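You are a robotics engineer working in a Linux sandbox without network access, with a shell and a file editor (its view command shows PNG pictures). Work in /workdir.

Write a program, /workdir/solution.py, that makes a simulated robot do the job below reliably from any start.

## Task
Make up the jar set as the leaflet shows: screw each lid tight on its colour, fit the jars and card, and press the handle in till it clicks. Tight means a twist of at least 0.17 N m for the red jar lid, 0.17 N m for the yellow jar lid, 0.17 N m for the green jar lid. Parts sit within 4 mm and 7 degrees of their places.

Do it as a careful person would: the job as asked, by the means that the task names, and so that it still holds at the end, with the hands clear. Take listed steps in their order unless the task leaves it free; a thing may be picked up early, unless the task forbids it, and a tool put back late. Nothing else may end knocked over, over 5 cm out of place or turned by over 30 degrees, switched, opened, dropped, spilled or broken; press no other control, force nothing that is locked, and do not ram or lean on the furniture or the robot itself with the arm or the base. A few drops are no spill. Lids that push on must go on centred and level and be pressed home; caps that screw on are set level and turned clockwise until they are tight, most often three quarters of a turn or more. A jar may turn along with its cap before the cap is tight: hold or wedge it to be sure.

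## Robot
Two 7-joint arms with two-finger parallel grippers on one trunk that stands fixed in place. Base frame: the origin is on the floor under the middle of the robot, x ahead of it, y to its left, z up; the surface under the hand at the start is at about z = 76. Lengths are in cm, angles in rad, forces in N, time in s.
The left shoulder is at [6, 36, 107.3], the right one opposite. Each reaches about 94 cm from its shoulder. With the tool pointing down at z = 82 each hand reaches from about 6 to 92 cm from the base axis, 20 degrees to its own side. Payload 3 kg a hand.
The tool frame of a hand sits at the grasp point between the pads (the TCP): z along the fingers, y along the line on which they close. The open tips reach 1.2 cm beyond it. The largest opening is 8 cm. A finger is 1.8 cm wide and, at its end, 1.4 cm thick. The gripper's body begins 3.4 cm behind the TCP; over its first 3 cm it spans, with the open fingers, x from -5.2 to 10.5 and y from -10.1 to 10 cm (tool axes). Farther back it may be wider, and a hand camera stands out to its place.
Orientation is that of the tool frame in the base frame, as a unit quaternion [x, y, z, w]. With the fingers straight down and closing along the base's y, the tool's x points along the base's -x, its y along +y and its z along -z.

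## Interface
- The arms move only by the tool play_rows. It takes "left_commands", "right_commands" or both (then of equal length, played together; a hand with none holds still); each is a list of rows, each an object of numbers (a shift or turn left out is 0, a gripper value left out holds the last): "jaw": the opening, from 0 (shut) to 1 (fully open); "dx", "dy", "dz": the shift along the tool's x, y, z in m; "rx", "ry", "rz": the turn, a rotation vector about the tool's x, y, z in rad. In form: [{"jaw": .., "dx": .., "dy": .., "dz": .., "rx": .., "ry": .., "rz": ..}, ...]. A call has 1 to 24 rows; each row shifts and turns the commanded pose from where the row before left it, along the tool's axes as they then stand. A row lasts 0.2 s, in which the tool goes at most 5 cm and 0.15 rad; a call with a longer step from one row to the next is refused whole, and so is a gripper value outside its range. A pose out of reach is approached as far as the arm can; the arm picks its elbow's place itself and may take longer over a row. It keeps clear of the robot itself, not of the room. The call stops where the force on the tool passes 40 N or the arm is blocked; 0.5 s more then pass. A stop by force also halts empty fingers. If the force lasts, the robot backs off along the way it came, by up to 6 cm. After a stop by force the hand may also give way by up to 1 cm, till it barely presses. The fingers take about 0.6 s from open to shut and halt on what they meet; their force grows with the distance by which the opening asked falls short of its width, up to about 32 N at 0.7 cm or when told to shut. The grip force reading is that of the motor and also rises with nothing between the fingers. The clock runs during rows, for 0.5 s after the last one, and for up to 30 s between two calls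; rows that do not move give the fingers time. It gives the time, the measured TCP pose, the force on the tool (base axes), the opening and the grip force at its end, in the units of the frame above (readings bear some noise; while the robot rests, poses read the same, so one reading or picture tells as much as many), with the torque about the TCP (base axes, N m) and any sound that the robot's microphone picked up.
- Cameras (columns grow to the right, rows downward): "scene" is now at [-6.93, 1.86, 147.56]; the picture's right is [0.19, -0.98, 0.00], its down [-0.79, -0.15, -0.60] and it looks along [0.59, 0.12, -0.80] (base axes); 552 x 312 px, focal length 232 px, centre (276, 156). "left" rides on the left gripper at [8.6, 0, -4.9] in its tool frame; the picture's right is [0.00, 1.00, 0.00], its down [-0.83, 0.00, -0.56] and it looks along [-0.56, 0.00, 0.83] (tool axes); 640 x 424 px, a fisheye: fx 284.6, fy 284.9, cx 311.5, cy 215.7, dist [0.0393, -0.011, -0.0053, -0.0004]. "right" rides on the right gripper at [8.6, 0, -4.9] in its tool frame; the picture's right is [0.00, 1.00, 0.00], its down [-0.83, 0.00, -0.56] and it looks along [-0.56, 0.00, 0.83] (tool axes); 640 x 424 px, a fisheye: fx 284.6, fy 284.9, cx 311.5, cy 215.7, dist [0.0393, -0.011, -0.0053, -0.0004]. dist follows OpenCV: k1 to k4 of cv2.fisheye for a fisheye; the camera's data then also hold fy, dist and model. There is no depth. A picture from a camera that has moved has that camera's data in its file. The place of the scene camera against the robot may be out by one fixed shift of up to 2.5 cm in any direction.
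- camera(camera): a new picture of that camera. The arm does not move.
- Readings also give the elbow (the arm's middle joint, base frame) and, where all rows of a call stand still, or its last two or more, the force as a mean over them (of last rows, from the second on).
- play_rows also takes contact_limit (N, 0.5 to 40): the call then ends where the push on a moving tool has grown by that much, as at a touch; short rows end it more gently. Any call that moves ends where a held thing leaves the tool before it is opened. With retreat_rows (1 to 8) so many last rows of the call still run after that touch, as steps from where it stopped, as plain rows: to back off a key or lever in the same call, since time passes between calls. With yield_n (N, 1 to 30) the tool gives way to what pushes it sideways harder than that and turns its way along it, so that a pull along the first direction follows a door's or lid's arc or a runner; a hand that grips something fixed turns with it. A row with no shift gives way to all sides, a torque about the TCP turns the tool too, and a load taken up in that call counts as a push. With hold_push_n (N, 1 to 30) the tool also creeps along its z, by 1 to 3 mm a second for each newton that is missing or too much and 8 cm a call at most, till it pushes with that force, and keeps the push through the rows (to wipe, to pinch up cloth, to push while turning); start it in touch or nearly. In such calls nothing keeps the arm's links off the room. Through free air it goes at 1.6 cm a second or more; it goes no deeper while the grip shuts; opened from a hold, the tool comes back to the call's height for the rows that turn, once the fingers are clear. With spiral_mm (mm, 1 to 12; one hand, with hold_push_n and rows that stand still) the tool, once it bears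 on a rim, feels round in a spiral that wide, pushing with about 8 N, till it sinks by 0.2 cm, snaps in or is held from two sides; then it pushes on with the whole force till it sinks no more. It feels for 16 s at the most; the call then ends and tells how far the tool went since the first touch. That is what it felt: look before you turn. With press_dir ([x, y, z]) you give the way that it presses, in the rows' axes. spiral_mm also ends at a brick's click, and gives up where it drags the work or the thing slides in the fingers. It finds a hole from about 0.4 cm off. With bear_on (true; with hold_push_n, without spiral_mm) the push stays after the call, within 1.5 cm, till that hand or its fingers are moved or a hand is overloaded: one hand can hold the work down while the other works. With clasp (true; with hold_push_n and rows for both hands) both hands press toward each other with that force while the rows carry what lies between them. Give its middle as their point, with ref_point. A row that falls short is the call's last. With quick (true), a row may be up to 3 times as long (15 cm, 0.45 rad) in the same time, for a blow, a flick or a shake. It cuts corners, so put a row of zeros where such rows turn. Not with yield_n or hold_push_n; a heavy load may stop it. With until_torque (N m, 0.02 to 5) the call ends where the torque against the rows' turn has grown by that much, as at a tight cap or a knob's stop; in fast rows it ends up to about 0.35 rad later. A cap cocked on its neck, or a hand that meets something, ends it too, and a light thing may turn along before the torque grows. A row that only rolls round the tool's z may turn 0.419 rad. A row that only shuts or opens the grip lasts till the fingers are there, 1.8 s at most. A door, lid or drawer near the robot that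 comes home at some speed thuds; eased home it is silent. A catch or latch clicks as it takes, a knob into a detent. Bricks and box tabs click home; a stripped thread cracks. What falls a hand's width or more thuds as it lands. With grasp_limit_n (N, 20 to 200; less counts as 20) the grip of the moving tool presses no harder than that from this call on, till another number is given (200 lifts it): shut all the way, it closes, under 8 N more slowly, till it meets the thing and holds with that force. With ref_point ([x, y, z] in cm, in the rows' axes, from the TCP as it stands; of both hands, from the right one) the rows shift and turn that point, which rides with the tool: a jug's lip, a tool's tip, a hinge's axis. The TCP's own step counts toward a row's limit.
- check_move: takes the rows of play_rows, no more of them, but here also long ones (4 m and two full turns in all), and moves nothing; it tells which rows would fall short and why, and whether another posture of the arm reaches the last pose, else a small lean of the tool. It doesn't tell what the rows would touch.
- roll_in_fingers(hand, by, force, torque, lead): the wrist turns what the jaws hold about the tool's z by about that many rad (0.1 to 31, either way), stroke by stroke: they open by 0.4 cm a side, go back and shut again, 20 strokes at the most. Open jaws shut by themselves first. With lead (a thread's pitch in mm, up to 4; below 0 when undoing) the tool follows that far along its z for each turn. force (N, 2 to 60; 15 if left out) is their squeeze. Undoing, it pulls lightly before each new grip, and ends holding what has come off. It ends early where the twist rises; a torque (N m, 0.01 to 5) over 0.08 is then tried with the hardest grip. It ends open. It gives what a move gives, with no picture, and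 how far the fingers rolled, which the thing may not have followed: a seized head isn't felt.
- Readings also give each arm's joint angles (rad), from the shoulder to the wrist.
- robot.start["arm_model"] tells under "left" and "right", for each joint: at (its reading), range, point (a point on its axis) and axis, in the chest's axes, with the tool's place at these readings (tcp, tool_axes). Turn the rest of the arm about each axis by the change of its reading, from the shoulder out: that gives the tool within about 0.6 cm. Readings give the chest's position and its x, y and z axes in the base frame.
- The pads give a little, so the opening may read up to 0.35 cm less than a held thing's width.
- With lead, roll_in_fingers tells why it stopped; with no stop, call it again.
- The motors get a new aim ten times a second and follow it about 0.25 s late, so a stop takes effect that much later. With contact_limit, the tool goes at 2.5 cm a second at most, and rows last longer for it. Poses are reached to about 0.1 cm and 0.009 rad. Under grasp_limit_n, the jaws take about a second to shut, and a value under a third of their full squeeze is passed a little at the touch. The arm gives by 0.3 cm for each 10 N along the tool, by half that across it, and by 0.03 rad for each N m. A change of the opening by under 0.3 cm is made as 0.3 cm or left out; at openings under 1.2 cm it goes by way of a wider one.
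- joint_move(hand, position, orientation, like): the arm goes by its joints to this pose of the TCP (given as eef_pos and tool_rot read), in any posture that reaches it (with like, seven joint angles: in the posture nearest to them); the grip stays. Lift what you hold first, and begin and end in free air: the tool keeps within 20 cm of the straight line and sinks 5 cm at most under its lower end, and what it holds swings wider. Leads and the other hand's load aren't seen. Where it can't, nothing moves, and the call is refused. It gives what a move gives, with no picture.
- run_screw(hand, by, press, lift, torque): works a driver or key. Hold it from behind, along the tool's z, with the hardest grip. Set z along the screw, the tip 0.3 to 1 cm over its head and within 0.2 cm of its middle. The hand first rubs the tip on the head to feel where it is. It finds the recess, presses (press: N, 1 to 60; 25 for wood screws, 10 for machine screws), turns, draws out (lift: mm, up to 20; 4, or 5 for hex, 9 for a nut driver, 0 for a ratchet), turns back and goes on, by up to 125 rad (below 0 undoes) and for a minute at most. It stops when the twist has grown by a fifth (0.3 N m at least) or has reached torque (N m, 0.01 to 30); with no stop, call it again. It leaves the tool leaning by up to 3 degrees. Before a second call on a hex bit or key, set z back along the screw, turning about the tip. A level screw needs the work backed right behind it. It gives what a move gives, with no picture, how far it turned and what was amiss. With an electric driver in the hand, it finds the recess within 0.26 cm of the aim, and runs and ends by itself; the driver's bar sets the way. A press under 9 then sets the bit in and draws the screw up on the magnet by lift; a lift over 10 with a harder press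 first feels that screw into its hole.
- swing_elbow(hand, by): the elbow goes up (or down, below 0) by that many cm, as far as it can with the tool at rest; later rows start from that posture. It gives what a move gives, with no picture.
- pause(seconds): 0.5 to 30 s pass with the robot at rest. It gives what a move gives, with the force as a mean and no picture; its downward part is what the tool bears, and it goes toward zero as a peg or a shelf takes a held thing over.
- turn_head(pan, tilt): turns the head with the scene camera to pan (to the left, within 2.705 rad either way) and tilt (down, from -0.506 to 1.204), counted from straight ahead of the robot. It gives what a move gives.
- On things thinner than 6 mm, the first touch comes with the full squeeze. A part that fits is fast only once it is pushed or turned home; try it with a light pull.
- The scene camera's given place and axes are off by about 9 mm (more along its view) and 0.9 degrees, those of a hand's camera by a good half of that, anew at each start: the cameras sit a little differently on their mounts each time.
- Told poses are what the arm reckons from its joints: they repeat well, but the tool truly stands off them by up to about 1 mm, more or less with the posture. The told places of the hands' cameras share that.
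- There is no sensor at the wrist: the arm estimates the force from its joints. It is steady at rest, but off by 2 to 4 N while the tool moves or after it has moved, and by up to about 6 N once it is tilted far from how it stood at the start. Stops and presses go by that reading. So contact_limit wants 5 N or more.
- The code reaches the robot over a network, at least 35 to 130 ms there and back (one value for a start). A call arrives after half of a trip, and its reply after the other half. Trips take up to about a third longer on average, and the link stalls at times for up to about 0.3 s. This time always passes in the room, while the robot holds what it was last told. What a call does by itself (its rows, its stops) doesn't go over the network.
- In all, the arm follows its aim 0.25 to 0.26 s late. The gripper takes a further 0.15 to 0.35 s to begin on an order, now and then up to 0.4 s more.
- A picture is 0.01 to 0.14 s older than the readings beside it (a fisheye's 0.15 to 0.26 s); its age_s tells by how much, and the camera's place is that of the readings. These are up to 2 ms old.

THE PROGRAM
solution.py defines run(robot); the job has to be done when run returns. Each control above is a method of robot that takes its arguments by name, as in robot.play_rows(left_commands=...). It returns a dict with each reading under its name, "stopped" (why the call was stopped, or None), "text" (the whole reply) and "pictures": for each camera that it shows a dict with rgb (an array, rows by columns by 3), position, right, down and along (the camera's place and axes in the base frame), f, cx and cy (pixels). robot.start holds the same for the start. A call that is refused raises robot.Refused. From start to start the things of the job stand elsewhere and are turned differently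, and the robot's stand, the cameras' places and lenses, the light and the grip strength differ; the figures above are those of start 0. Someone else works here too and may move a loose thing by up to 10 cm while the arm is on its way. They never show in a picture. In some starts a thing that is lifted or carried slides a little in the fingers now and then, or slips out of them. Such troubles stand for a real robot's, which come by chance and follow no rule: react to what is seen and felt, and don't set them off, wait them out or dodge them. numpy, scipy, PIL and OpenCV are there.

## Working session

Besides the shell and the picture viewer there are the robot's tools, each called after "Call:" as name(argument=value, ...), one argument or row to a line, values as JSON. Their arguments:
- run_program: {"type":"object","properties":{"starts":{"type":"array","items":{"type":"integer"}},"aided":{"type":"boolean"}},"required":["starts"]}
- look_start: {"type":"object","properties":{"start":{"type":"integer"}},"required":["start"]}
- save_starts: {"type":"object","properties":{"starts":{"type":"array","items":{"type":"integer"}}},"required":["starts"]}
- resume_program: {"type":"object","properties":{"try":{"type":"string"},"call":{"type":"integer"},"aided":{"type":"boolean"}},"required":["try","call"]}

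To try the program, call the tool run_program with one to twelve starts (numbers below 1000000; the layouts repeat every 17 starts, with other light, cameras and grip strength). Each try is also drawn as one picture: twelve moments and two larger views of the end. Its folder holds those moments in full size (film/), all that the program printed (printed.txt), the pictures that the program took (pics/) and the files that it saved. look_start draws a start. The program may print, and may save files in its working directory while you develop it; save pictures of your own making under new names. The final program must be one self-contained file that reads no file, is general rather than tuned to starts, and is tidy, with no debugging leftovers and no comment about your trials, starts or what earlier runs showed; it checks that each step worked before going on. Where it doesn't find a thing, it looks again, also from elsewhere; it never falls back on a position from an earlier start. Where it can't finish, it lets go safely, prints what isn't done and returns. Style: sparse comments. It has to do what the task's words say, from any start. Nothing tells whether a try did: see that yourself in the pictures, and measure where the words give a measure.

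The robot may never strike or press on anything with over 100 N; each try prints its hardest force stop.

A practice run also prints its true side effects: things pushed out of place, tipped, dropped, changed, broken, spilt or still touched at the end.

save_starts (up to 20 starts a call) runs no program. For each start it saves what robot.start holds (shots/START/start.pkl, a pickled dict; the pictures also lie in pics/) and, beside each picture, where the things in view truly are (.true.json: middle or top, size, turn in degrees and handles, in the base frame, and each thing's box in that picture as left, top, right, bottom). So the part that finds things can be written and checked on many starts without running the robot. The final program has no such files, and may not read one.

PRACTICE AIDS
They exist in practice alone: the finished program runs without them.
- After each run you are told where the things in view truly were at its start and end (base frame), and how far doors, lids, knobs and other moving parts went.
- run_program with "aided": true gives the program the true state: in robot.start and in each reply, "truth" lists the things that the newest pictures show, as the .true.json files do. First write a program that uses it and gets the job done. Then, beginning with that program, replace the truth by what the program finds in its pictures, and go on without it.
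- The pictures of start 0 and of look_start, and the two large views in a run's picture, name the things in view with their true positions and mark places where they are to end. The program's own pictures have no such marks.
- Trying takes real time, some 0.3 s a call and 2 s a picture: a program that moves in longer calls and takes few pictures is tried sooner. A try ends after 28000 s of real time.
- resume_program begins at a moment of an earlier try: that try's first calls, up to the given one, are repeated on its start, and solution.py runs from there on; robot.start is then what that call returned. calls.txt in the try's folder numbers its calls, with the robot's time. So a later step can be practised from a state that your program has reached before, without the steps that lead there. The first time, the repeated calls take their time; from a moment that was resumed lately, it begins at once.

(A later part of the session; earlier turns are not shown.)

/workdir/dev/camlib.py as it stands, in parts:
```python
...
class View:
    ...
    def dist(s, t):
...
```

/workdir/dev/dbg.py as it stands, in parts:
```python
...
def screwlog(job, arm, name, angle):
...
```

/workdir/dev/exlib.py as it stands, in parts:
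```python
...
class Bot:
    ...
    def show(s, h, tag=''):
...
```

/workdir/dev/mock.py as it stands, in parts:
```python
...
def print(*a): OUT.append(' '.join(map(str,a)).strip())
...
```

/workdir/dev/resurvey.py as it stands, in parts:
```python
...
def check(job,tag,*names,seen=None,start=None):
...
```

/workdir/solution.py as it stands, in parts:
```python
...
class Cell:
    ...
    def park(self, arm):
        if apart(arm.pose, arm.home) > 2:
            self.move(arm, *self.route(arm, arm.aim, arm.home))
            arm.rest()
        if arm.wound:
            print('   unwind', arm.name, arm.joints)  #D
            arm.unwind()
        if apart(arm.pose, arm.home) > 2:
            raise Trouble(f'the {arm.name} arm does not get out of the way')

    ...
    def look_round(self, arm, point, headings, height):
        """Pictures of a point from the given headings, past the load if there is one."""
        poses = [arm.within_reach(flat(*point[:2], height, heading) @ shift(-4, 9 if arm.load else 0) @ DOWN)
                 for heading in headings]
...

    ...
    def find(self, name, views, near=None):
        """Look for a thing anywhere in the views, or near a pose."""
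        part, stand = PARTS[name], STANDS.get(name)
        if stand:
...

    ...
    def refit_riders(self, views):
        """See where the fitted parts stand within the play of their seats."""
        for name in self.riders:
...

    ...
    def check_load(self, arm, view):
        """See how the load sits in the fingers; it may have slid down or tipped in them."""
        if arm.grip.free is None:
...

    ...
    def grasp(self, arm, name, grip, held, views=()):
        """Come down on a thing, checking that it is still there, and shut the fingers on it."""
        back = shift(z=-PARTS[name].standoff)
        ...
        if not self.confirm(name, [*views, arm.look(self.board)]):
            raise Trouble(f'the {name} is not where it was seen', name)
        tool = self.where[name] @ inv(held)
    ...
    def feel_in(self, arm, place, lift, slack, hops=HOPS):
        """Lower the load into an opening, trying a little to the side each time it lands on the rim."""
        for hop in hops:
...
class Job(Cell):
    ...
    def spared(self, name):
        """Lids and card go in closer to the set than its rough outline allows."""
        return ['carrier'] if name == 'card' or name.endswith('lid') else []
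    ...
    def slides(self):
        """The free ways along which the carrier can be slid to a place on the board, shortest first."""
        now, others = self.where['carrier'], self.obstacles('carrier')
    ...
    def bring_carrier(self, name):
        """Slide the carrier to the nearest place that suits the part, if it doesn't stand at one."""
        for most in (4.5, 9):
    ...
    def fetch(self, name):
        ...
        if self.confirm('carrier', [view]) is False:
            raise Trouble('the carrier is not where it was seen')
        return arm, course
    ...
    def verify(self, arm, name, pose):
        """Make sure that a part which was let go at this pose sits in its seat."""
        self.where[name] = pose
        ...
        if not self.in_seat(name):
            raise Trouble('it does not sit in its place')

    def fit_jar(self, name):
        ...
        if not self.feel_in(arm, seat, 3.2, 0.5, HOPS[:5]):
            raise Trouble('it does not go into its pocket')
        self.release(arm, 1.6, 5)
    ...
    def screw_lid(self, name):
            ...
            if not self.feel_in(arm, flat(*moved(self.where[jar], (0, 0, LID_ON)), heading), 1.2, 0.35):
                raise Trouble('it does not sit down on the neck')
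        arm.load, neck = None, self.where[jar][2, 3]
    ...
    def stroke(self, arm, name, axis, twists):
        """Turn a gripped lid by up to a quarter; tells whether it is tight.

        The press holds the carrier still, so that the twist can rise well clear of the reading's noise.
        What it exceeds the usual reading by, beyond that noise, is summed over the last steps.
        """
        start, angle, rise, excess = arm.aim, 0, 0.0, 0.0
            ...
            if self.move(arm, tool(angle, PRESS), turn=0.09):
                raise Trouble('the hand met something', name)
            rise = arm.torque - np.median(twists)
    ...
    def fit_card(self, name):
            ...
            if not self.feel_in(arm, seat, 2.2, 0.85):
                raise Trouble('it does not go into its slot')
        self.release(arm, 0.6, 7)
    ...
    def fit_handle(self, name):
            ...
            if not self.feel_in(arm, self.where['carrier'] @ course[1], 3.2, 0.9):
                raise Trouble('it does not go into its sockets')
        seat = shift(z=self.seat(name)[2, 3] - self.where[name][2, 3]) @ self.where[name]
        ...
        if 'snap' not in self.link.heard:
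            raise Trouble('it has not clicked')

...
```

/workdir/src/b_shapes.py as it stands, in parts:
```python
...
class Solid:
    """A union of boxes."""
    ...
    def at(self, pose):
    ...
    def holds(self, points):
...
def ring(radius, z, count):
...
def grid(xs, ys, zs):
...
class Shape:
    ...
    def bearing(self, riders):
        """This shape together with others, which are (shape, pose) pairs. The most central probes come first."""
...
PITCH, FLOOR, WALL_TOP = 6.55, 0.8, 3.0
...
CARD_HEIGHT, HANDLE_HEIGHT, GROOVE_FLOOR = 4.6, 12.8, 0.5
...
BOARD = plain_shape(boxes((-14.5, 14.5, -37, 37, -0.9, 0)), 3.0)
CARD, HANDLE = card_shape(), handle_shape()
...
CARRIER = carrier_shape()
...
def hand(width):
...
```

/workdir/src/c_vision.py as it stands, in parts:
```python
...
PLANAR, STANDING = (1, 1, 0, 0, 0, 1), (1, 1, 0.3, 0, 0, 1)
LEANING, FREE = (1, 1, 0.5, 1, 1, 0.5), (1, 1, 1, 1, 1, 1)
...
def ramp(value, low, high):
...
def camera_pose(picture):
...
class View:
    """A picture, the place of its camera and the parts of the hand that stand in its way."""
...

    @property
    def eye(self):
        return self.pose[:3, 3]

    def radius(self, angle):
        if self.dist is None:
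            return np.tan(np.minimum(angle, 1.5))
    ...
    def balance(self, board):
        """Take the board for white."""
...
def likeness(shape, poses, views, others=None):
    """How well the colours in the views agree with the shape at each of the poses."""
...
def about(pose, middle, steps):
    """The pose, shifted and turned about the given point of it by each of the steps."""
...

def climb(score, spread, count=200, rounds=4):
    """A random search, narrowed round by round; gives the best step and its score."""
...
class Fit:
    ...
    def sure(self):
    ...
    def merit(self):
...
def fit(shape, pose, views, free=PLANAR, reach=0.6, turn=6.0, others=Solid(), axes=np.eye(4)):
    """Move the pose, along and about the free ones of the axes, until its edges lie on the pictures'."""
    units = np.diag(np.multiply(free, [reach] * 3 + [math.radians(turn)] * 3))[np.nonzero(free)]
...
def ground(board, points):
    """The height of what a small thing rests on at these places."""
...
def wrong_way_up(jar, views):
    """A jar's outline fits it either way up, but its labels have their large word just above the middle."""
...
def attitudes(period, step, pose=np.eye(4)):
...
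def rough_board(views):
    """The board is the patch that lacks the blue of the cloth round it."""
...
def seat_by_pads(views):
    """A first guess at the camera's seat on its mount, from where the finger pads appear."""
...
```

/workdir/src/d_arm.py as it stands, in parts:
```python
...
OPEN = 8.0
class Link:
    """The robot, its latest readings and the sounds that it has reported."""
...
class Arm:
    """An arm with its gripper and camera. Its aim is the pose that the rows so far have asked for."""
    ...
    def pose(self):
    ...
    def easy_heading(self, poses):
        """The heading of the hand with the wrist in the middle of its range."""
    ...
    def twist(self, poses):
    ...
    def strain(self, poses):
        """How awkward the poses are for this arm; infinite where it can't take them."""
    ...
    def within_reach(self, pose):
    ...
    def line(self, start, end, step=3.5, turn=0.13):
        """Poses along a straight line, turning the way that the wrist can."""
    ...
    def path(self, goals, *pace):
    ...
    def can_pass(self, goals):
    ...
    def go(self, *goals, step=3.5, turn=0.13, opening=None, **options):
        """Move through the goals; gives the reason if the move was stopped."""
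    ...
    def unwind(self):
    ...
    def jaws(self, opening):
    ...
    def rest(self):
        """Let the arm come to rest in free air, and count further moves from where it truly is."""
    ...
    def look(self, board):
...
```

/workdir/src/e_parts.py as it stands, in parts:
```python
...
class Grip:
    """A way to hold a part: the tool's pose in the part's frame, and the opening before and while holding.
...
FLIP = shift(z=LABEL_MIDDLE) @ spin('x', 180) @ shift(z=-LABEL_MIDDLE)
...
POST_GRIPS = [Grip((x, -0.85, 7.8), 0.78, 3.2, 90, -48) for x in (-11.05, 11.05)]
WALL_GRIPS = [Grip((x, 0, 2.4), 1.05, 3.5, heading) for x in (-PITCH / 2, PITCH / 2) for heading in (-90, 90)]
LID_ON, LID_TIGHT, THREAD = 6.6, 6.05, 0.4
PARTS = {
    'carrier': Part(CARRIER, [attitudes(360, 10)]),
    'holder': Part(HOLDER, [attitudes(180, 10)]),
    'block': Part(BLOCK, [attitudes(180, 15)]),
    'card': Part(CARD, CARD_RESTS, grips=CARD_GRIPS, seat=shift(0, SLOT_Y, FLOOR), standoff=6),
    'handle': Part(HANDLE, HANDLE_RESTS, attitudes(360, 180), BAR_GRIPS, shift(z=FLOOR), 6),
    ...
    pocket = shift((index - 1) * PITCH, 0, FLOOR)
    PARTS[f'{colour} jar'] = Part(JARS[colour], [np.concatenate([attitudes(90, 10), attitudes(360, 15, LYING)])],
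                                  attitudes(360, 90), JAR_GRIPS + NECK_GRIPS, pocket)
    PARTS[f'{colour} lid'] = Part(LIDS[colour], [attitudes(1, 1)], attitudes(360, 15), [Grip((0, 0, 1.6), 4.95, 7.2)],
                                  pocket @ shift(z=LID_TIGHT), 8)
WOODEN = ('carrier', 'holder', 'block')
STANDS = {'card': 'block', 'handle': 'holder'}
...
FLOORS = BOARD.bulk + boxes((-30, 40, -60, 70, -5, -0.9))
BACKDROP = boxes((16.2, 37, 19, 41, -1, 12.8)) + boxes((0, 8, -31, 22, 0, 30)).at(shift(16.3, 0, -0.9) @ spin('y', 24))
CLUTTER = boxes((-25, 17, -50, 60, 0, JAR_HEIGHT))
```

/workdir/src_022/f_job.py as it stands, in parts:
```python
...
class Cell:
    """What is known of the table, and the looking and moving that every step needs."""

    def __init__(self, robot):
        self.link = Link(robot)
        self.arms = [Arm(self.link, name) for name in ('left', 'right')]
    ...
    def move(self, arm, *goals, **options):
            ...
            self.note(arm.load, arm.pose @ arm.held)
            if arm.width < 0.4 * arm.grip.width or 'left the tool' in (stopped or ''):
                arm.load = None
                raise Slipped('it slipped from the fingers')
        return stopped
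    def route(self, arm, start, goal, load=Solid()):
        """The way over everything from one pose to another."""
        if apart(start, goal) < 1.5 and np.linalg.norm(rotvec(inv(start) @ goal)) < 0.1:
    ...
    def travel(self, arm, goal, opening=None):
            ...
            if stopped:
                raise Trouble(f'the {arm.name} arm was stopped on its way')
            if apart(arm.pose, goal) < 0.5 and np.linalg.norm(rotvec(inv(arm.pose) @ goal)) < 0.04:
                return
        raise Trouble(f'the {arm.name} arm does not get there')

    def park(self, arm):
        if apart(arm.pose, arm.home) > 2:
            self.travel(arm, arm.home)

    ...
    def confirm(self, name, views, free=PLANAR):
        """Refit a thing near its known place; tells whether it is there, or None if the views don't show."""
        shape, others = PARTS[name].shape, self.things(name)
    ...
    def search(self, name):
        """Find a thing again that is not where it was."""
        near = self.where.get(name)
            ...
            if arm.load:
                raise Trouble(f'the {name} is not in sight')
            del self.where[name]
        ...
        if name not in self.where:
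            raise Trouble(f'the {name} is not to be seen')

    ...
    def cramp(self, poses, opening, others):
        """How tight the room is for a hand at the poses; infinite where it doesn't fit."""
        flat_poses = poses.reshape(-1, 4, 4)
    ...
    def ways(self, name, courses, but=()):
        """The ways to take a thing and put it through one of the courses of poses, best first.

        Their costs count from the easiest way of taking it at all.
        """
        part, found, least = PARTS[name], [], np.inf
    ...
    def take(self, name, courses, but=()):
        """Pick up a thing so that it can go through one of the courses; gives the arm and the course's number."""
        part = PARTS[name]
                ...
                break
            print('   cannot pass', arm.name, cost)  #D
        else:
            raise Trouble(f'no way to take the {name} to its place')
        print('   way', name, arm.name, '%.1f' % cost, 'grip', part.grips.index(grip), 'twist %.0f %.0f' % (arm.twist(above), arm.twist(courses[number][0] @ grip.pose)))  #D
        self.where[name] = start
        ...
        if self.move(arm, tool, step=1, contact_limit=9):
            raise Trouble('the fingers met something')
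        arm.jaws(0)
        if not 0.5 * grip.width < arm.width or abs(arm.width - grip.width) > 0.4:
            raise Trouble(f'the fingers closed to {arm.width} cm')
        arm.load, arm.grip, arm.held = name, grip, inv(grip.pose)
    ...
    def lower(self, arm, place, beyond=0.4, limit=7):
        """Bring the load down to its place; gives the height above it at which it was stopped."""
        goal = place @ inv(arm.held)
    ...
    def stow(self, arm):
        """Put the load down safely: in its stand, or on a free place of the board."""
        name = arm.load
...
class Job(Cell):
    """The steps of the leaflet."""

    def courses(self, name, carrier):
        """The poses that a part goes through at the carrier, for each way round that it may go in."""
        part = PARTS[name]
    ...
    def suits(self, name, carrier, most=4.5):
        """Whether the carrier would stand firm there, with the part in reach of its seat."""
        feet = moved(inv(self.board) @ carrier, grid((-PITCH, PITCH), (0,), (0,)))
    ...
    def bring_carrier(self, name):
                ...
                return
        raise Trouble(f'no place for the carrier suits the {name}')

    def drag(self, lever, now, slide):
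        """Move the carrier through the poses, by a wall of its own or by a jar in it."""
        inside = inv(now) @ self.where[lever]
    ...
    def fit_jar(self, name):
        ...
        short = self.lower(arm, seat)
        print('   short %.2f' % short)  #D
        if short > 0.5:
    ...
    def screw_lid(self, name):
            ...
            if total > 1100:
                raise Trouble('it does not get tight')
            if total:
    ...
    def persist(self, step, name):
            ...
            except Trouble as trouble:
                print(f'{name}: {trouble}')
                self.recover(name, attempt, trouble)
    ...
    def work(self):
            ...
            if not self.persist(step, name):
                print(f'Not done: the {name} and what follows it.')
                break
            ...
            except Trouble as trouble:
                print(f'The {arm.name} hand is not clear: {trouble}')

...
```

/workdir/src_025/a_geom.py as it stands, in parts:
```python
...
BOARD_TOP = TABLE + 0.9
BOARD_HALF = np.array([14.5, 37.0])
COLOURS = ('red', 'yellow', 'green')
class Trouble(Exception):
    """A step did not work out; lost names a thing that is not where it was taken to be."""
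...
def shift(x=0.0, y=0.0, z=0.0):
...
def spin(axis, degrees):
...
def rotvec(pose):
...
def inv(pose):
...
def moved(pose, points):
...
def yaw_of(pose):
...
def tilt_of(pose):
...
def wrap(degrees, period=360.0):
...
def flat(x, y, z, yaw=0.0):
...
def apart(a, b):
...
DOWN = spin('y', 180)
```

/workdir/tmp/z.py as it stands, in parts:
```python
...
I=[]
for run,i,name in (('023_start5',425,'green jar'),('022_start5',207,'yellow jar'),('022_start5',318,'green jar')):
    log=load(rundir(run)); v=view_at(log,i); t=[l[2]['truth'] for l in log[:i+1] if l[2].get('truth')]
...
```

```bash
cd /workdir && cat > src/f_cell.py <<'EOF'


# ---------------------------------------------------------------- the work cell

SURVEY = {'left': ((-4, 12, 102, 75), (-6, 20, 104, 0), (-4, 32, 101, -85), (-3, 24, 97, -160)),
          'right': ((-4, -4, 102, -60), (-6, -10, 104, 0), (-4, -20, 101, 90), (-3, -10, 97, 165))}
SURVEY_SHIFTS = ((0, 0), (4, 7), (2, -7))
HOPS = ((0, 0), (0, 0.15), (0, -0.15), (0.2, 0), (-0.2, 0), (0.18, 0.18), (-0.18, -0.18), (0.18, -0.18), (-0.18, 0.18))


class Cell:
    """What is known of the table, and the looking and moving that every step needs.

    where holds the pose of each thing that has been found; riders, in the carrier's frame, those that are fitted.
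    """

    def __init__(self, robot):
        self.link = Link(robot)
        self.arms = [Arm(self.link, name) for name in ('left', 'right')]
        self.board = rough_board([View(picture, camera_pose(picture)) for picture in robot.start['pictures'].values()])
        self.where, self.riders, self.calibrated = {}, {}, False
        self.survey_shifts = itertools.cycle(SURVEY_SHIFTS)

    def things(self, *but):
        but = (*but, *self.riders) if 'carrier' in but else but
        return sum((PARTS[name].shape.bulk.at(pose) for name, pose in self.where.items() if name not in but), Solid())

    def obstacles(self, *but):
        return self.things(*but) + BACKDROP.at(self.board)

    def shape(self, name):
        if name == 'carrier' and self.riders:
            return CARRIER.bearing([(PARTS[rider].shape, inside) for rider, inside in self.riders.items()])
        return PARTS[name].shape

    def note(self, name, pose):
        self.where[name] = pose
        if name in self.riders:
            self.riders[name] = inv(self.where['carrier']) @ pose
        elif name == 'carrier':
            self.where.update({rider: pose @ inside for rider, inside in self.riders.items()})

    def seat(self, name):
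        return self.where['carrier'] @ PARTS[name].seat

    def in_seat(self, name, rise=0.3, play=0.35, lean=7):
        off = inv(self.seat(name)) @ self.where[name]
        held = any(arm.load == name for arm in self.arms)
        return not held and np.abs(off[:2, 3]).max() < play and -0.3 < off[2, 3] < rise and tilt_of(off) < lean

    def on_board(self, poses, points, margin=0.0):
        return (np.abs(moved(inv(self.board) @ poses, points)[..., :2]) < BOARD_HALF - margin).all((-1, -2))

    # ------------------------------------------------------------ moving

    def other(self, arm):
        return self.arms[arm is self.arms[0]]

    def move(self, arm, *goals, **options):
        stopped = arm.go(*goals, **options)
        if arm.load:
            self.note(arm.load, arm.pose @ arm.held)
            if arm.width < 0.4 * arm.grip.width or 'left the tool' in (stopped or ''):
                lost, arm.load = arm.load, None
                raise Trouble('it slipped from the fingers', lost)
        return stopped

    def route(self, arm, start, goal):
        """The way over everything from one pose to another."""
        if apart(start, goal) < 1.5 and np.linalg.norm(rotvec(inv(start) @ goal)) < 0.1:
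            return [goal]
        body = hand(OPEN) + (PARTS[arm.load].shape.bulk.at(arm.held) if arm.load else Solid())
        others = self.obstacles(arm.load) + CLUTTER.at(self.board)
        for height in np.arange(min(start[2, 3], goal[2, 3], 107), 108):
            ends = [shift(z=max(height - pose[2, 3], 0)) @ pose for pose in (start, goal)]
            if body.gap(ends + arm.line(*ends, 2.5, 0.2), others).min() > 1.5:
                break
        return [*ends, goal]

    def travel(self, arm, goal, opening=None):
        self.park(self.other(arm))
        for _ in range(2):
            stopped = self.move(arm, *self.route(arm, arm.aim, goal), opening=opening)
            arm.rest()
            if stopped:
                raise Trouble(f'the {arm.name} arm was stopped on its way')
            if apart(arm.pose, goal) < 0.5 and np.linalg.norm(rotvec(inv(arm.pose) @ goal)) < 0.04:
                return
        raise Trouble(f'the {arm.name} arm does not get there')

    def park(self, arm):
        if apart(arm.pose, arm.home) > 2:
            self.move(arm, *self.route(arm, arm.aim, arm.home))
            arm.rest()
        if arm.wound:
            arm.unwind()
        if apart(arm.pose, arm.home) > 2:
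            raise Trouble(f'the {arm.name} arm does not get out of the way')

    # ------------------------------------------------------------ looking

    def look_from(self, arm, pose):
        self.travel(arm, arm.within_reach(pose))
        return arm.look(self.board)

    def look_round(self, arm, point, headings, height):
        """Pictures of a point from the given headings, past the load if there is one."""
        poses = [arm.within_reach(flat(*point[:2], height, heading) @ shift(-4, 9 if arm.load else 0) @ DOWN)
                 for heading in headings]
        poses.sort(key=lambda pose: abs(arm.twist(pose) - arm.twist(arm.aim)))
        return [self.look_from(arm, pose) for pose in poses]

    def survey(self):
        """Look over the whole board, from other places each time, and find what is missing."""
        middle = self.board[:2, 3] + next(self.survey_shifts)
        groups = [[self.look_from(arm, flat(*middle + (x, y), z, yaw) @ DOWN) for x, y, z, yaw in SURVEY[arm.name]]
                  for arm in self.arms]
        views = sum(groups, [])
        if not self.calibrated:
            for group in groups:
                seat_by_pads(group)
            self.board = fit(BOARD, rough_board(views), views, reach=1.2, turn=2).pose
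            self.calibrate(groups)
            self.calibrated = all([self.find(name, views) for name in ('carrier', 'holder')])
            self.calibrate(groups)
            self.where.clear()
        for name in PARTS:
            if name not in self.where:
                self.find(name, views)
        check(self, 'found', *self.where)  #D

    def calibrate(self, groups):
        views = sum(groups, [])
        level = [(PARTS[name].shape, pose) for name, pose in self.where.items() if tilt_of(pose) < 1]
        for arm, seat in zip(self.arms, calibrate(groups, [(BOARD, self.board), *level])):
            arm.seat = seat
        self.board = fit(BOARD, self.board, views, reach=0.4, turn=1).pose
        for view in views:
            view.balance(self.board)

    def match(self, name, views, start, free=PLANAR, wide=True):
        """Fit a thing right at a pose or, where that does clearly better, a little off it."""
        shape, others = self.shape(name), self.things(name)
        seen, starts = fit(shape, start, views, free, 0.12, 0.6, others), [start] * wide
        if wide and name == 'carrier':
            step, _ = climb(lambda steps: likeness(shape, about(start, shape.middle, steps), views),
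                            (0.7, 0.7, 0, 0, 0, 0.12))
            starts.append(about(start, shape.middle, step))
        seen = max([seen] + [fit(shape, pose, views, free, 0.6, 6, others) for pose in starts],
                   key=lambda other: other.count * 1.1 + 1 if other is seen else other.count)
        seen.looks = likeness(shape, seen.pose[None], views, others)[0]
        check(self, 'confirm', name, seen=seen, start=start)  #D
        return seen

    def seat_matches(self, name, views):
        """Fits for a part in its seat, or not quite down in it."""
        if PARTS[name].seat is None or 'carrier' not in self.where:
            return []
        offs = [np.eye(4)] + [shift(z=0.6) @ spin('y', angle) for angle in ((0, -12, 12) if name == 'card' else (0,))]
        return [self.match(name, views, self.seat(name) @ off, LEANING) for off in offs]

    def stand_matches(self, name, views):
        """The fit for a part in its stand, with its front to the robot."""
        if STANDS.get(name) not in self.where:
            return []
        poses = self.where[STANDS[name]] @ shift(z=GROOVE_FLOOR) @ attitudes(360, 180)
        return [self.match(name, views, poses[poses[:, 0, 1].argmax()])]

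    def loose_matches(self, name, views, near):
        spots = moved(self.board, grid(np.arange(-22, 16), np.arange(-44, 55), (0,)))
        spots[:, 2] = ground(self.board, spots)
        if near is not None:
            spots = spots[np.linalg.norm(spots[:, :2] - near[:2, 3], axis=1) < 20]
        if name == 'card':
            spots = spots[self.on_board(np.eye(4), spots[:, None], -0.5)]
        if name in WOODEN:
            wood = self.things(name, *(other for other in PARTS if other not in WOODEN))
            spots = spots[~Solid(wood.frames, wood.halves + (1, 1, 5)).holds(spots)]
        return [seen for rests in PARTS[name].rests
                if (seen := find(self.shape(name), views, spots, rests, self.things(name)))]

    def accept(self, name, views, likely, others=()):
        """Note the best of the fits, favouring the likely ones; tells whether any is sure."""
        seen = max((seen for seen in (*likely, *others) if seen.sure()), default=None,
                   key=lambda seen: seen.merit() * (1.2 if seen in likely else 1))
        if seen:
            self.note(name, seen.pose @ FLIP if self.misread(name, seen.pose, views) else seen.pose)
        return bool(seen)

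    def find(self, name, views, near=None):
        """Look for a thing anywhere in the views, or near a pose."""
        if name in STANDS and near is not None:
            self.find(STANDS[name], views, near)
        return self.accept(name, views, self.stand_matches(name, views),
                           self.seat_matches(name, views) + self.loose_matches(name, views, near))

    def misread(self, name, pose, views):
        return name.endswith('jar') and tilt_of(pose) > 45 and wrong_way_up(pose, views)

    def confirm(self, name, views, free=PLANAR, wide=True):
        """Refit a thing near its known place; tells whether it is there, or None if the views don't show."""
        seen = self.match(name, views, self.where[name], free, wide)
        if seen.sure() and not self.misread(name, seen.pose, views):
            self.note(name, seen.pose)
            return True
        return None if seen.visible < max(12, len(self.shape(name).edges) / 16) else False

    def refit_riders(self, views):
        """See where the fitted parts stand within the play of their seats."""
        for name in self.riders:
            start = self.where[name].copy()
            start[:3, 3] = self.seat(name)[:3, 3]
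            seen = fit(PARTS[name].shape, start, views, PLANAR, 0.14, 2.5, self.things(name))
            check(self, 'refit', name, seen=seen, start=self.where[name])  #D
            if seen.count >= 9 and seen.share > 0.45 and apart(seen.pose, start) < 0.3:
                self.note(name, seen.pose)

    def search(self, name):
        """Find a thing again that is not where it was."""
        near = self.where.get(name)
        if near is not None:
            arm = min(self.arms, key=lambda arm: (not arm.load, np.linalg.norm(near[:3, 3] - arm.shoulder)))
            height = 106 if 'handle' in (name, arm.load) else 99
            views = self.look_round(arm, near[:3, 3], arm.easy_heading(near) + np.array([-110, 0, 110]), height)
            if self.find(name, views, near):
                check(self, 'refound', name)  #D
                return
            if arm.load:
                raise Trouble(f'the {name} is not in sight')
            del self.where[name]
        self.survey()
        if name not in self.where:
            raise Trouble(f'the {name} is not to be seen')

    def check_load(self, arm, view):
        """See how the load sits in the fingers; it may have slid down or tipped in them."""
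        if arm.grip.free is None:
            return
        shape, before = PARTS[arm.load].shape, view.tool @ arm.held
        starts = np.array([shift(z=-drop) @ before for drop in np.arange(0, 3.8, 0.25)])
        fits = [fit(shape, start, [view], arm.grip.free, 0.5, 4, axes=view.tool)
                for start in (before, starts[likeness(shape, starts, [view]).argmax()])]
        seen = fits[fits[1].count > 1.1 * fits[0].count + 1]
        check(self, 'load', arm.load, seen=seen, start=before)  #D
        if seen.count >= 8 and seen.share > 0.5:
            ways = moved(seen.pose, shape.edges[:, 0]) - moved(before, shape.edges[:, 0])
            drop = ways.mean(0) * (0, 0, 1)
            if np.abs(ways - drop).max() > 0.2:
                arm.held = inv(view.tool) @ seen.pose
            elif abs(drop[2]) > 0.15:
                arm.held = inv(view.tool) @ shift(*drop) @ before
            self.note(arm.load, arm.pose @ arm.held)

    # ------------------------------------------------------------ taking and putting

    def cramp(self, poses, opening, others):
        """How tight the room is for a hand at the poses; infinite where it doesn't fit."""
        body, each = hand(opening), poses.reshape(-1, 4, 4)
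        gap = body.gap(each, others)
        fits = (gap > 0.15) & (body.gap(each, FLOORS.at(self.board)) > 0.15) & (tilt_of(each @ DOWN) < 62)
        return np.where(fits, 5 * ramp(-gap, -2, 0) ** 2, np.inf).reshape(poses.shape[:-2])

    def easiest(self, paths, opening, others, extra=0.0):
        """Of several paths for a tool, the one that comes easiest to either arm: its cost, the arm and its number."""
        room = self.cramp(paths, opening, others)
        costs = np.array([(arm.strain(paths) + room).max(1) + extra + 0.3 * arm.parked for arm in self.arms])
        index, number = np.unravel_index(costs.argmin(), costs.shape)
        return costs.min(), self.arms[index], number

    def ways(self, name, courses, but=(), grips=None):
        """The ways to take a thing and put it through one of the courses of poses, best first.

        Their costs count from the easiest way of taking it at all.
        """
        part, found, least = PARTS[name], [], np.inf
        starts = self.where[name] @ part.turns
        around, ahead = self.obstacles(name), self.obstacles(name, *but)
        for grip in grips or part.grips:
            takes = (starts @ grip.pose)[:, None] @ np.array([np.eye(4), shift(z=-part.standoff)])
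            puts = courses @ grip.pose
            rooms = self.cramp(takes, grip.opening, around).max(1), self.cramp(puts, grip.width + 0.8, ahead).max(1)
            for arm in self.arms:
                taking = rooms[0] + arm.strain(takes).max(1) + grip.cost
                least = min(least, taking.min())
                cost = taking[:, None] + rooms[1] + arm.strain(puts).max(1) + 0.3 * arm.parked
                cost += np.abs(arm.twist(takes[:, :1]) - arm.twist(puts[:, 0])) / 200
                found += [(cost[i, j], arm, grip, starts[i], j) for i, j in np.argwhere(np.isfinite(cost))]
        return sorted(((cost - least, *way) for cost, *way in found), key=lambda way: way[0])

    def take(self, name, courses, but=(), grips=None):
        """Pick up a thing so that it can go through one of the courses; gives the arm and the course's number."""
        ways = self.ways(name, courses, but, grips)
        for cost, arm, grip, start, number in ways[:4] + [way for way in ways[4:] if way[1] is not ways[0][1]][:3]:
            above = start @ grip.pose @ shift(z=-PARTS[name].standoff)
            self.park(self.other(arm))
            if arm.wound:
                self.park(arm)
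            if arm.can_pass([above, start @ grip.pose, above, *courses[number] @ grip.pose]):
                break
            print('   cannot pass', arm.name, cost)  #D
        else:
            raise Trouble(f'no way to take the {name} to its place')
        print('   way', name, arm.name, '%.1f' % cost, 'grip', list(grips or PARTS[name].grips).index(grip), 'twist %.0f %.0f' % (arm.twist(above), arm.twist(courses[number][0] @ grip.pose)))  #D
        self.where[name], views = start, []
        if name in STANDS and tilt_of(start) < 45:
            sides = yaw_of(start) + np.array([-90, 90])
            side = sides[np.abs(wrap(sides - arm.easy_heading(start))).argmin()]
            views = self.look_round(arm, moved(flat(*start[:3, 3], side), (-5, 0, 0)), [side], max(above[2, 3] + 4, 92))
        self.grasp(arm, name, grip, views)
        return arm, number

    def grasp(self, arm, name, grip, views=()):
        """Come down on a thing, checking that it is still there, and shut the fingers on it."""
        back = shift(z=-PARTS[name].standoff)
        self.travel(arm, self.where[name] @ grip.pose @ back, grip.opening)
        if not self.confirm(name, [*views, arm.look(self.board)]):
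            raise Trouble(f'the {name} is not where it was seen', name)
        tool = self.where[name] @ grip.pose
        self.move(arm, tool @ back, tool @ shift(z=-4), step=2)
        if self.move(arm, tool, step=1, contact_limit=9):
            raise Trouble('the fingers met something', name)
        self.shut(arm, name, grip.width)
        arm.load, arm.grip = name, grip
        arm.held = shift(*(inv(arm.pose) @ tool)[:3, 3] * (1, 0, 1)) @ inv(grip.pose)

    def shut(self, arm, name, width):
        arm.jaws(0)
        if not 0.5 * width < arm.width or abs(arm.width - width) > 0.4:
            raise Trouble(f'the fingers closed to {arm.width} cm', name)

    def release(self, arm, gap, rise):
        arm.load = None
        arm.jaws(arm.width + gap)
        self.move(arm, arm.aim @ shift(z=-rise), step=1.5)
        arm.rest()

    def lower(self, arm, place, beyond=0.8, limit=7):
        """Bring the load down to its place; gives the height above it at which it was stopped."""
        self.move(arm, place @ shift(z=-beyond) @ inv(arm.held), step=0.2, contact_limit=limit)
        return (inv(place) @ arm.pose @ arm.held)[2, 3]

    def feel_in(self, arm, place, lift, slack, hops=HOPS):
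        """Lower the load into an opening, trying a little to the side each time it lands on the rim."""
        for hop in hops:
            self.move(arm, place @ shift(*hop, lift) @ inv(arm.held), step=1)
            arm.rest()
            short = self.lower(arm, place @ shift(*hop))
            print('   short %.2f' % short, hop, self.link.heard)  #D
            if short > slack and arm.grip.free:
                self.check_load(arm, arm.look(self.board))
                short = (inv(place) @ self.where[arm.load])[2, 3]
            if -0.6 < short < slack:
                return True
            self.move(arm, shift(*max(lift - short, 0.5) * place[:3, 2]) @ arm.aim, step=1)
            if short < 0:
                break
        return False

    def free_places(self, name):
        """Upright poses on the board with room round them, near the thing and well in from the edges."""
        spots = moved(self.board, grid(np.arange(-10, 8.1, 3), np.arange(-24, 33, 3), (0,)))
        places = np.concatenate([shift(*spot) @ attitudes(360, 30) for spot in spots])
        shape = PARTS[name].shape
        places = places[self.on_board(places, shape.edges[:, 0], 1)]
        cost = apart(places, self.where[name]) + 10 * np.maximum(5 - shape.bulk.gap(places, self.obstacles(name)), 0)
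        return places[np.argsort(cost + 2 * np.maximum(np.abs(places[:, 0, 3] - self.board[0, 3]) - 4, 0))[:120]]

    def set_down(self, arm, place, stand=None):
        name = arm.load
        self.travel(arm, shift(z=2.5) @ place @ inv(arm.held))
        view = arm.look(self.board)
        self.check_load(arm, view)
        if stand:
            inside = inv(self.where[stand]) @ place
            self.confirm(stand, [view])
            place = self.where[stand] @ inside
        if not self.feel_in(arm, place, 2.5, 0.8, HOPS if stand else HOPS[:1]):
            self.lower(arm, place, 2)
        self.release(arm, 1.2, 5)
        self.where[name] = place

    def stow(self, arm):
        """Put the load down safely: in its stand, or on a free place of the board."""
        name = arm.load
        stand = STANDS[name] if STANDS.get(name) in self.where and arm.grip not in POST_GRIPS else None
        places = self.where[stand] @ shift(z=GROOVE_FLOOR) @ attitudes(360, 180) if stand else self.free_places(name)
        tools = places @ inv(arm.held)
        cost = arm.strain(tools) + self.cramp(tools, arm.grip.width + 1.2, self.obstacles(name))
        self.set_down(arm, places[(cost + apart(tools, arm.pose) / 10).argmin()], stand)

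    def rub(self, arm, path):
        """Press the shut fingertips on something at the first pose of the path, and draw it along the rest."""
        self.travel(arm, shift(z=2.5) @ path[0], 0)
        touched = self.move(arm, shift(z=-1) @ path[0], step=0.3, contact_limit=5)
        if touched:
            self.move(arm, *shift(z=arm.pose[2, 3] - path[0][2, 3]) @ path, step=0.4, turn=0.06, hold_push_n=6)
            print('   rubbed', arm.pose[:3, 3] - path[-1][:3, 3], arm.push)  #D
        self.move(arm, arm.aim @ shift(z=-5), step=1.5)
        arm.rest()
EOF
python - <<'EOF'
def sub(f,a,b):
    s=open(f).read(); assert s.count(a)>=1,(f,a); open(f,'w').write(s.replace(a,b,1))
sub('/workdir/src/d_arm.py','''    @property
    def wound(self):''','''    @property
    def parked(self):
        return apart(self.pose, self.home) < 2

    @property
    def wound(self):''')
sub('/workdir/src/f_cell.py','''        if apart(arm.pose, arm.home) > 2:
            self.move''','''        if not arm.parked:
            self.move''')
sub('/workdir/src/f_cell.py','''        if apart(arm.pose, arm.home) > 2:
            raise''','''        if not arm.parked:
            raise''')
EOF
cat > src/g_job.py <<'EOF'


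# ---------------------------------------------------------------- the job

LID_PUSH, TWIST_NOISE, FIRM_EXCESS = 12, 0.18, 0.9
CARD_HOPS = ((0, 0), (0.27, 0), (-0.27, 0), (0, 0.15), (0, -0.15))
OVERHANG, LEVER_LEAN = 1.0, 7


class Job(Cell):
    """The steps of the leaflet."""

    # ------------------------------------------------------------ the carrier

    def courses(self, name, carrier):
        """The poses that a part goes through at the carrier, for each way round that it may go in."""
        part = PARTS[name]
        if name == 'card':
            steps = [shift(z=0.7) @ spin('x', 10) @ shift(z=z) for z in (1.5, -0.7, 8)]
            return carrier @ part.seat @ np.array([steps])
        if name.endswith('lid'):
            steps = [shift(z=2.2) @ spin('z', 45), *(spin('z', angle) for angle in (45, 22, 0, -22, -45))]
            return carrier @ part.seat @ attitudes(360, 180)[:, None] @ np.array(steps)
        return carrier @ part.seat @ part.turns[:, None] @ np.array([shift(z=3.2), np.eye(4)])

    def spared(self, name):
        """Lids and card go in closer to the set than its rough outline allows."""
        return ['carrier'] if name == 'card' or name.endswith('lid') else []

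    def suits(self, name, carrier, most):
        """Whether the carrier would stand firm there, with the part in reach of its seat."""
        if tilt_of(carrier) > 3 or not self.on_board(carrier, grid((-PITCH, PITCH), (0,), (0,)), 2):
            return False
        before = self.where['carrier']
        self.note('carrier', carrier)
        ways = self.ways(name, self.courses(name, carrier), self.spared(name))
        self.note('carrier', before)
        return bool(ways) and ways[0][0] < most

    def slides(self):
        """The free ways along which the carrier can be slid to a place on the board, shortest first."""
        now, others = self.where['carrier'], self.obstacles('carrier')
        level = flat(*now[:2, 3], BOARD_TOP, yaw_of(now))
        steps = grid(np.arange(-18, 19, 3), np.arange(-36, 37, 4), np.radians(np.arange(-150, 151, 25)))
        for step in steps[np.argsort(np.linalg.norm(steps * (1, 1, 12), axis=1))]:
            slide = slid(level, np.zeros(3), *step)
            if self.on_board(slide[-1], grid((-10, 10), (-5, 5), (0,))):
                room = CARRIER.bulk.gap(slide, others)
                if room[-1] > 2 and room.min() > min(room[0], 1) - 0.01:
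                    yield slide[::3]

    def bring_carrier(self, name):
        """Slide the carrier to the nearest place that suits the part, if it doesn't stand at one."""
        for most in (4.5, 9):
            if self.suits(name, self.where['carrier'], most):
                return
            for slide in self.slides():
                if self.suits(name, slide[-1], most - 1.5) and self.drag(slide):
                    return
        raise Trouble(f'no place for the carrier suits the {name}')

    def drag(self, slide):
        """Move the carrier through the poses, by a wall of its own or by a jar in it."""
        now = self.where['carrier']
        jars = [inside for name, inside in self.riders.items()
                if name.endswith('jar') and not (name == 'yellow jar' and 'card' in self.riders)]
        grips = [Grip(moved(jar, (0, 0, 5)), 5.05, 7.0, heading, cost=abs(jar[0, 3]) / 6)
                 for jar in jars for heading in (0, 180)] or WALL_GRIPS
        paths = np.array([np.array([now, *slide]) @ grip.pose for grip in grips])
        cost, arm, number = self.easiest(paths, grips[0].opening, self.obstacles('carrier'), [g.cost for g in grips])
        if cost > 7:
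            return False
        print('   drag %.1f' % grips[number].pose[0, 3], arm.name, slide[-1][:2, 3] - now[:2, 3], round(yaw_of(slide[-1]) - yaw_of(now)))  #D
        self.grasp(arm, 'carrier', grips[number])
        self.move(arm, *(shift(z=0 if jars else 0.6) @ slide @ inv(arm.held)), step=1, turn=0.06)
        if not jars:
            self.lower(arm, slide[-1])
        self.release(arm, 1.6, 7)
        self.note('carrier', slide[-1])
        self.inspect(arm, arm.pose)
        return True

    def inspect(self, arm, tool, sides=1):
        """Look at the set from beside the tool's pose, where hand and load hide little of it; gives the pictures."""
        carrier = self.where['carrier']
        turn = spin('z', wrap(yaw_of(carrier) - yaw_of(tool @ DOWN), 180))
        lifted = shift(*tool[:2, 3], max(tool[2, 3] + 7, 94)) @ turn @ shift(*-tool[:3, 3]) @ tool
        poses = np.array([arm.within_reach(shift(*aside * carrier[:3, 1]) @ lifted) for aside in (-9, 9)])
        cost = np.minimum(arm.strain(poses), 9) + self.cramp(poses, OPEN, self.obstacles(arm.load))
        cost += apart(poses, arm.pose) / 9 - np.abs((inv(carrier) @ poses)[:, 1, 3])
        views = [self.look_from(arm, pose) for pose in poses[np.argsort(cost)[:sides]]]
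        if self.confirm('carrier', views):
            self.refit_riders(views)
        else:
            self.search('carrier')
        return views

    # ------------------------------------------------------------ fallen parts

    def stand_up(self, name):
        places = self.free_places(name)
        arm, number = self.take(name, places[:, None], grips=POST_GRIPS if name == 'handle' else None)
        self.set_down(arm, places[number])

    def raise_card(self):
        """A card is only taken by its faces: slide it over the board's front edge and lever it up there."""
        for _ in range(8):
            card = inv(self.board) @ self.where['card']
            level = abs(card[2, 1]) > 0.99 and card[2, 3] < 0.5
            if level and abs(card[0, 3] + BOARD_HALF[0] + OVERHANG) < 0.15 and card[0, 2] > 0.9992:
                return self.lever_card(card[1, 3])
            arm = self.slide_card(level)
            view = arm.look(self.board)
            self.board = fit(BOARD, self.board, [view], reach=0.15, turn=0.2).pose
            if not (level and self.confirm('card', [view])):
                self.search('card')
        raise Trouble('it does not slide to the edge')

    def slide_card(self, level):
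        """Slide the card towards the edge, foot first, or else away from whatever is next to it."""
        card, others = self.where['card'], self.obstacles('card')
        middle, turn = moved(card, CARD.middle), -math.atan2(*(inv(self.board) @ card)[1::-1, 2])
        brinks = moved(self.board, grid([CARD_HEIGHT / 2 - OVERHANG - BOARD_HALF[0]], np.arange(-27, 33, 1.5), [0]))
        brinks = np.insert(brinks, 0, brinks[0] + self.board[:3, 1] * ((middle - brinks[0]) @ self.board[:3, 1]), 0)
        slides = [slid(card, CARD.middle, *(brink - middle)[:2], np.clip(turn, -1.6, 1.6))
                  for brink in sorted(brinks, key=lambda brink: math.dist(brink, middle)) if level]
        pulls = [slid(card, CARD.middle, *step[:2], 0) for step in ring(4.5, 0, 12)[1:]]
        slides += sorted(pulls, key=lambda pull: 0.2 * pull[-1, 0, 3] - min(CARD.bulk.gap(pull[-1], others)[0], 3))
        downhill = card[:3, 1] * np.sign(-card[2, 1]) * (-1, -1, 0) * -1
        tips = shift(*middle + downhill + (0, 0, 1.3)) @ attitudes(360, 30) @ DOWN
        for slide in slides:
            room = CARD.bulk.gap(slide, others)
            if room.min() > min(room[0], 0.5) - 0.1 and self.on_board(slide[-1], CARD.middle[None], 1):
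                paths = slide @ inv(card) @ tips[:, None]
                cost, arm, number = self.easiest(shift(z=1) @ paths, 0, others)
                if cost < 7:
                    print('   slide', arm.name, '%.1f' % cost, slide[-1][:2, 3] - card[:2, 3], 'level', level)  #D
                    self.rub(arm, paths[number, ::3])
                    self.where['card'] = slide[-1]
                    return arm
        raise Trouble('there is no room to slide it')

    def lever_card(self, y):
        """Press the overhang down and in with the side of the fingers, until the card leans on the board's edge."""
        edge = self.board @ shift(-BOARD_HALF[0], y)
        corners = [shift(-out, 0, z) @ spin('y', LEVER_LEAN) @ shift(-0.9, 0, 1.2)
                   for out, z in ((0.55, 3), (0.55, 0.4), (0.55, -0.5), (-0.1, -0.5))]
        paths = edge @ np.array(corners) @ attitudes(360, 180)[:, None] @ DOWN
        cost, arm, number = self.easiest(shift(z=1) @ paths, 0, self.obstacles('card'))
        if cost > 9:
            raise Trouble('there is no room to lever it up')
        above, touch, down, against = paths[number]
        self.travel(arm, above, 0)
        self.move(arm, touch, step=1)
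        arm.look(self.board)  #D
        if not self.move(arm, down, step=0.06, contact_limit=9):
            arm.look(self.board)  #D
            self.move(arm, against, step=0.04, contact_limit=6)
        print('   lever', (inv(edge) @ arm.pose)[:3, 3], (inv(edge) @ against)[:3, 3])  #D
        arm.look(self.board)  #D
        self.move(arm, shift(*-0.4 * edge[:3, 0]) @ arm.aim, step=0.05)
        arm.look(self.board)  #D
        self.move(arm, shift(z=6) @ arm.aim, step=1)
        arm.rest()
        self.where['card'] = edge @ flat(-0.2, 0, -0.9, -90) @ spin('x', -LEVER_LEAN)
        if not self.confirm('card', self.look_round(arm, moved(edge, (-4, 0, 0)), [yaw_of(edge)], 92), LEANING):
            raise Trouble('it does not stay upright', 'card')

    def nudge_card(self):
        """Push a card off the end wall of its slot."""
        seat = self.seat('card')
        high = np.sign(self.where['card'][2, 0] * (self.where['card'][:3, 0] @ seat[:3, 0]))
        top = moved(inv(seat) @ self.where['card'], grid((-3, 3), (0,), (CARD_HEIGHT,)))[:, 2].max()
        paths = np.array([[seat @ shift(x * high, -0.2, top) @ spin('x', 10) @ shift(z=1.2) @ turn @ DOWN for x in (1.3, 0.6)]
                          for turn in attitudes(360, 180)])
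        _, arm, number = self.easiest(paths, 0, self.obstacles('carrier', 'card'))
        self.rub(arm, paths[number])
        self.verify(arm, 'card', seat)

    # ------------------------------------------------------------ the steps

    def pick(self, name):
        """Get a part into a hand that can fit it; gives the arm and the number of the part's course."""
        for arm in self.arms:
            if arm.load == name:
                tools = self.courses(name, self.where['carrier']) @ inv(arm.held)
                others = self.obstacles(name, *self.spared(name))
                cost = (arm.strain(tools) + self.cramp(tools, arm.grip.width + 0.8, others)).max(1)
                if cost.min() < 12 and arm.grip not in POST_GRIPS:
                    return arm, cost.argmin()
                self.stow(arm)
        if tilt_of(self.where[name]) > 35 and not name.endswith('lid'):
            self.raise_card() if name == 'card' else self.stand_up(name)
        self.bring_carrier(name)
        if name == 'handle':
            # Once held, the handle hides the sockets.
            courses = self.courses(name, self.where['carrier'])
            for _, arm, grip, _, number in self.ways(name, courses)[:1]:
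                self.inspect(arm, shift(z=-3) @ courses[number, 1] @ grip.pose, 2)
        arm, number = self.take(name, self.courses(name, self.where['carrier']), self.spared(name))
        if name == 'handle':
            self.bring_inboard(arm)
        return arm, number

    def bring_inboard(self, arm):
        """The holder stands by the table's edge: carry the handle in over the board before lifting it high."""
        inward = -self.board[:3, 1] * np.sign((inv(self.board) @ arm.aim)[1, 3])
        way = np.array([shift(*inward * far) @ shift(z=3) @ arm.aim for far in range(0, 15)])
        body = hand(arm.width) + HANDLE.bulk.at(arm.held)
        free = (body.gap(way, self.obstacles('handle', 'holder')) > 1) & (arm.strain(way) < 6)
        self.move(arm, way[0], way[np.cumprod(free[1:]).sum()], step=1.5)

    def fetch(self, name):
        """Bring a part above its seat; gives the arm and the part's course."""
        arm, number = self.pick(name)
        course = self.courses(name, np.eye(4))[number]
        for attempt in range(3):
            before = self.where['carrier']
            views = self.inspect(arm, before @ course[0] @ inv(arm.held))
            carrier = self.where['carrier']
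            self.check_load(arm, views[0])
            self.travel(arm, carrier @ course[0] @ inv(arm.held))
            views.append(arm.look(self.board))
            self.check_load(arm, views[-1])
            if self.confirm('carrier', views[-1:], wide=False) is not False or attempt and apart(before, carrier) < 0.3:
                self.note('carrier', carrier)
                self.confirm('carrier', views, wide=False)
                return arm, self.where['carrier'] @ course
        raise Trouble('the carrier is not where it was seen')

    def verify(self, arm, name, pose):
        """Make sure that a part which was let go at this pose sits in its seat."""
        self.where[name] = pose
        views = self.inspect(arm, shift(z=-5) @ arm.pose)
        if name == 'card':
            fits = self.seat_matches(name, views)
            found = self.accept(name, views, fits[:1], fits[1:])
        else:
            found = self.confirm(name, views, STANDING)
        if not found:
            self.search(name)
        if not self.in_seat(name):
            raise Trouble('it does not sit in its place')

    def fit_jar(self, name):
        if self.in_seat(name):
            return
        arm, course = self.fetch(name)
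        if not self.feel_in(arm, course[1], 3.2, 0.5, HOPS[:5]):
            raise Trouble('it does not go into its pocket')
        self.release(arm, 1.6, 5)
        self.verify(arm, name, course[1])

    def screw_lid(self, name):
        jar = name.replace('lid', 'jar')
        if self.in_seat(name, 0.8):
            arm, number = self.take(name, self.courses(name, self.where['carrier']), self.spared(name))
            heading = yaw_of(self.courses(name, self.where['carrier'])[number, 0])
        else:
            arm, course = self.fetch(name)
            heading = yaw_of(course[0])
            if not self.feel_in(arm, flat(*moved(self.where[jar], (0, 0, LID_ON)), heading), 1.2, 0.35):
                raise Trouble('it does not sit down on the neck')
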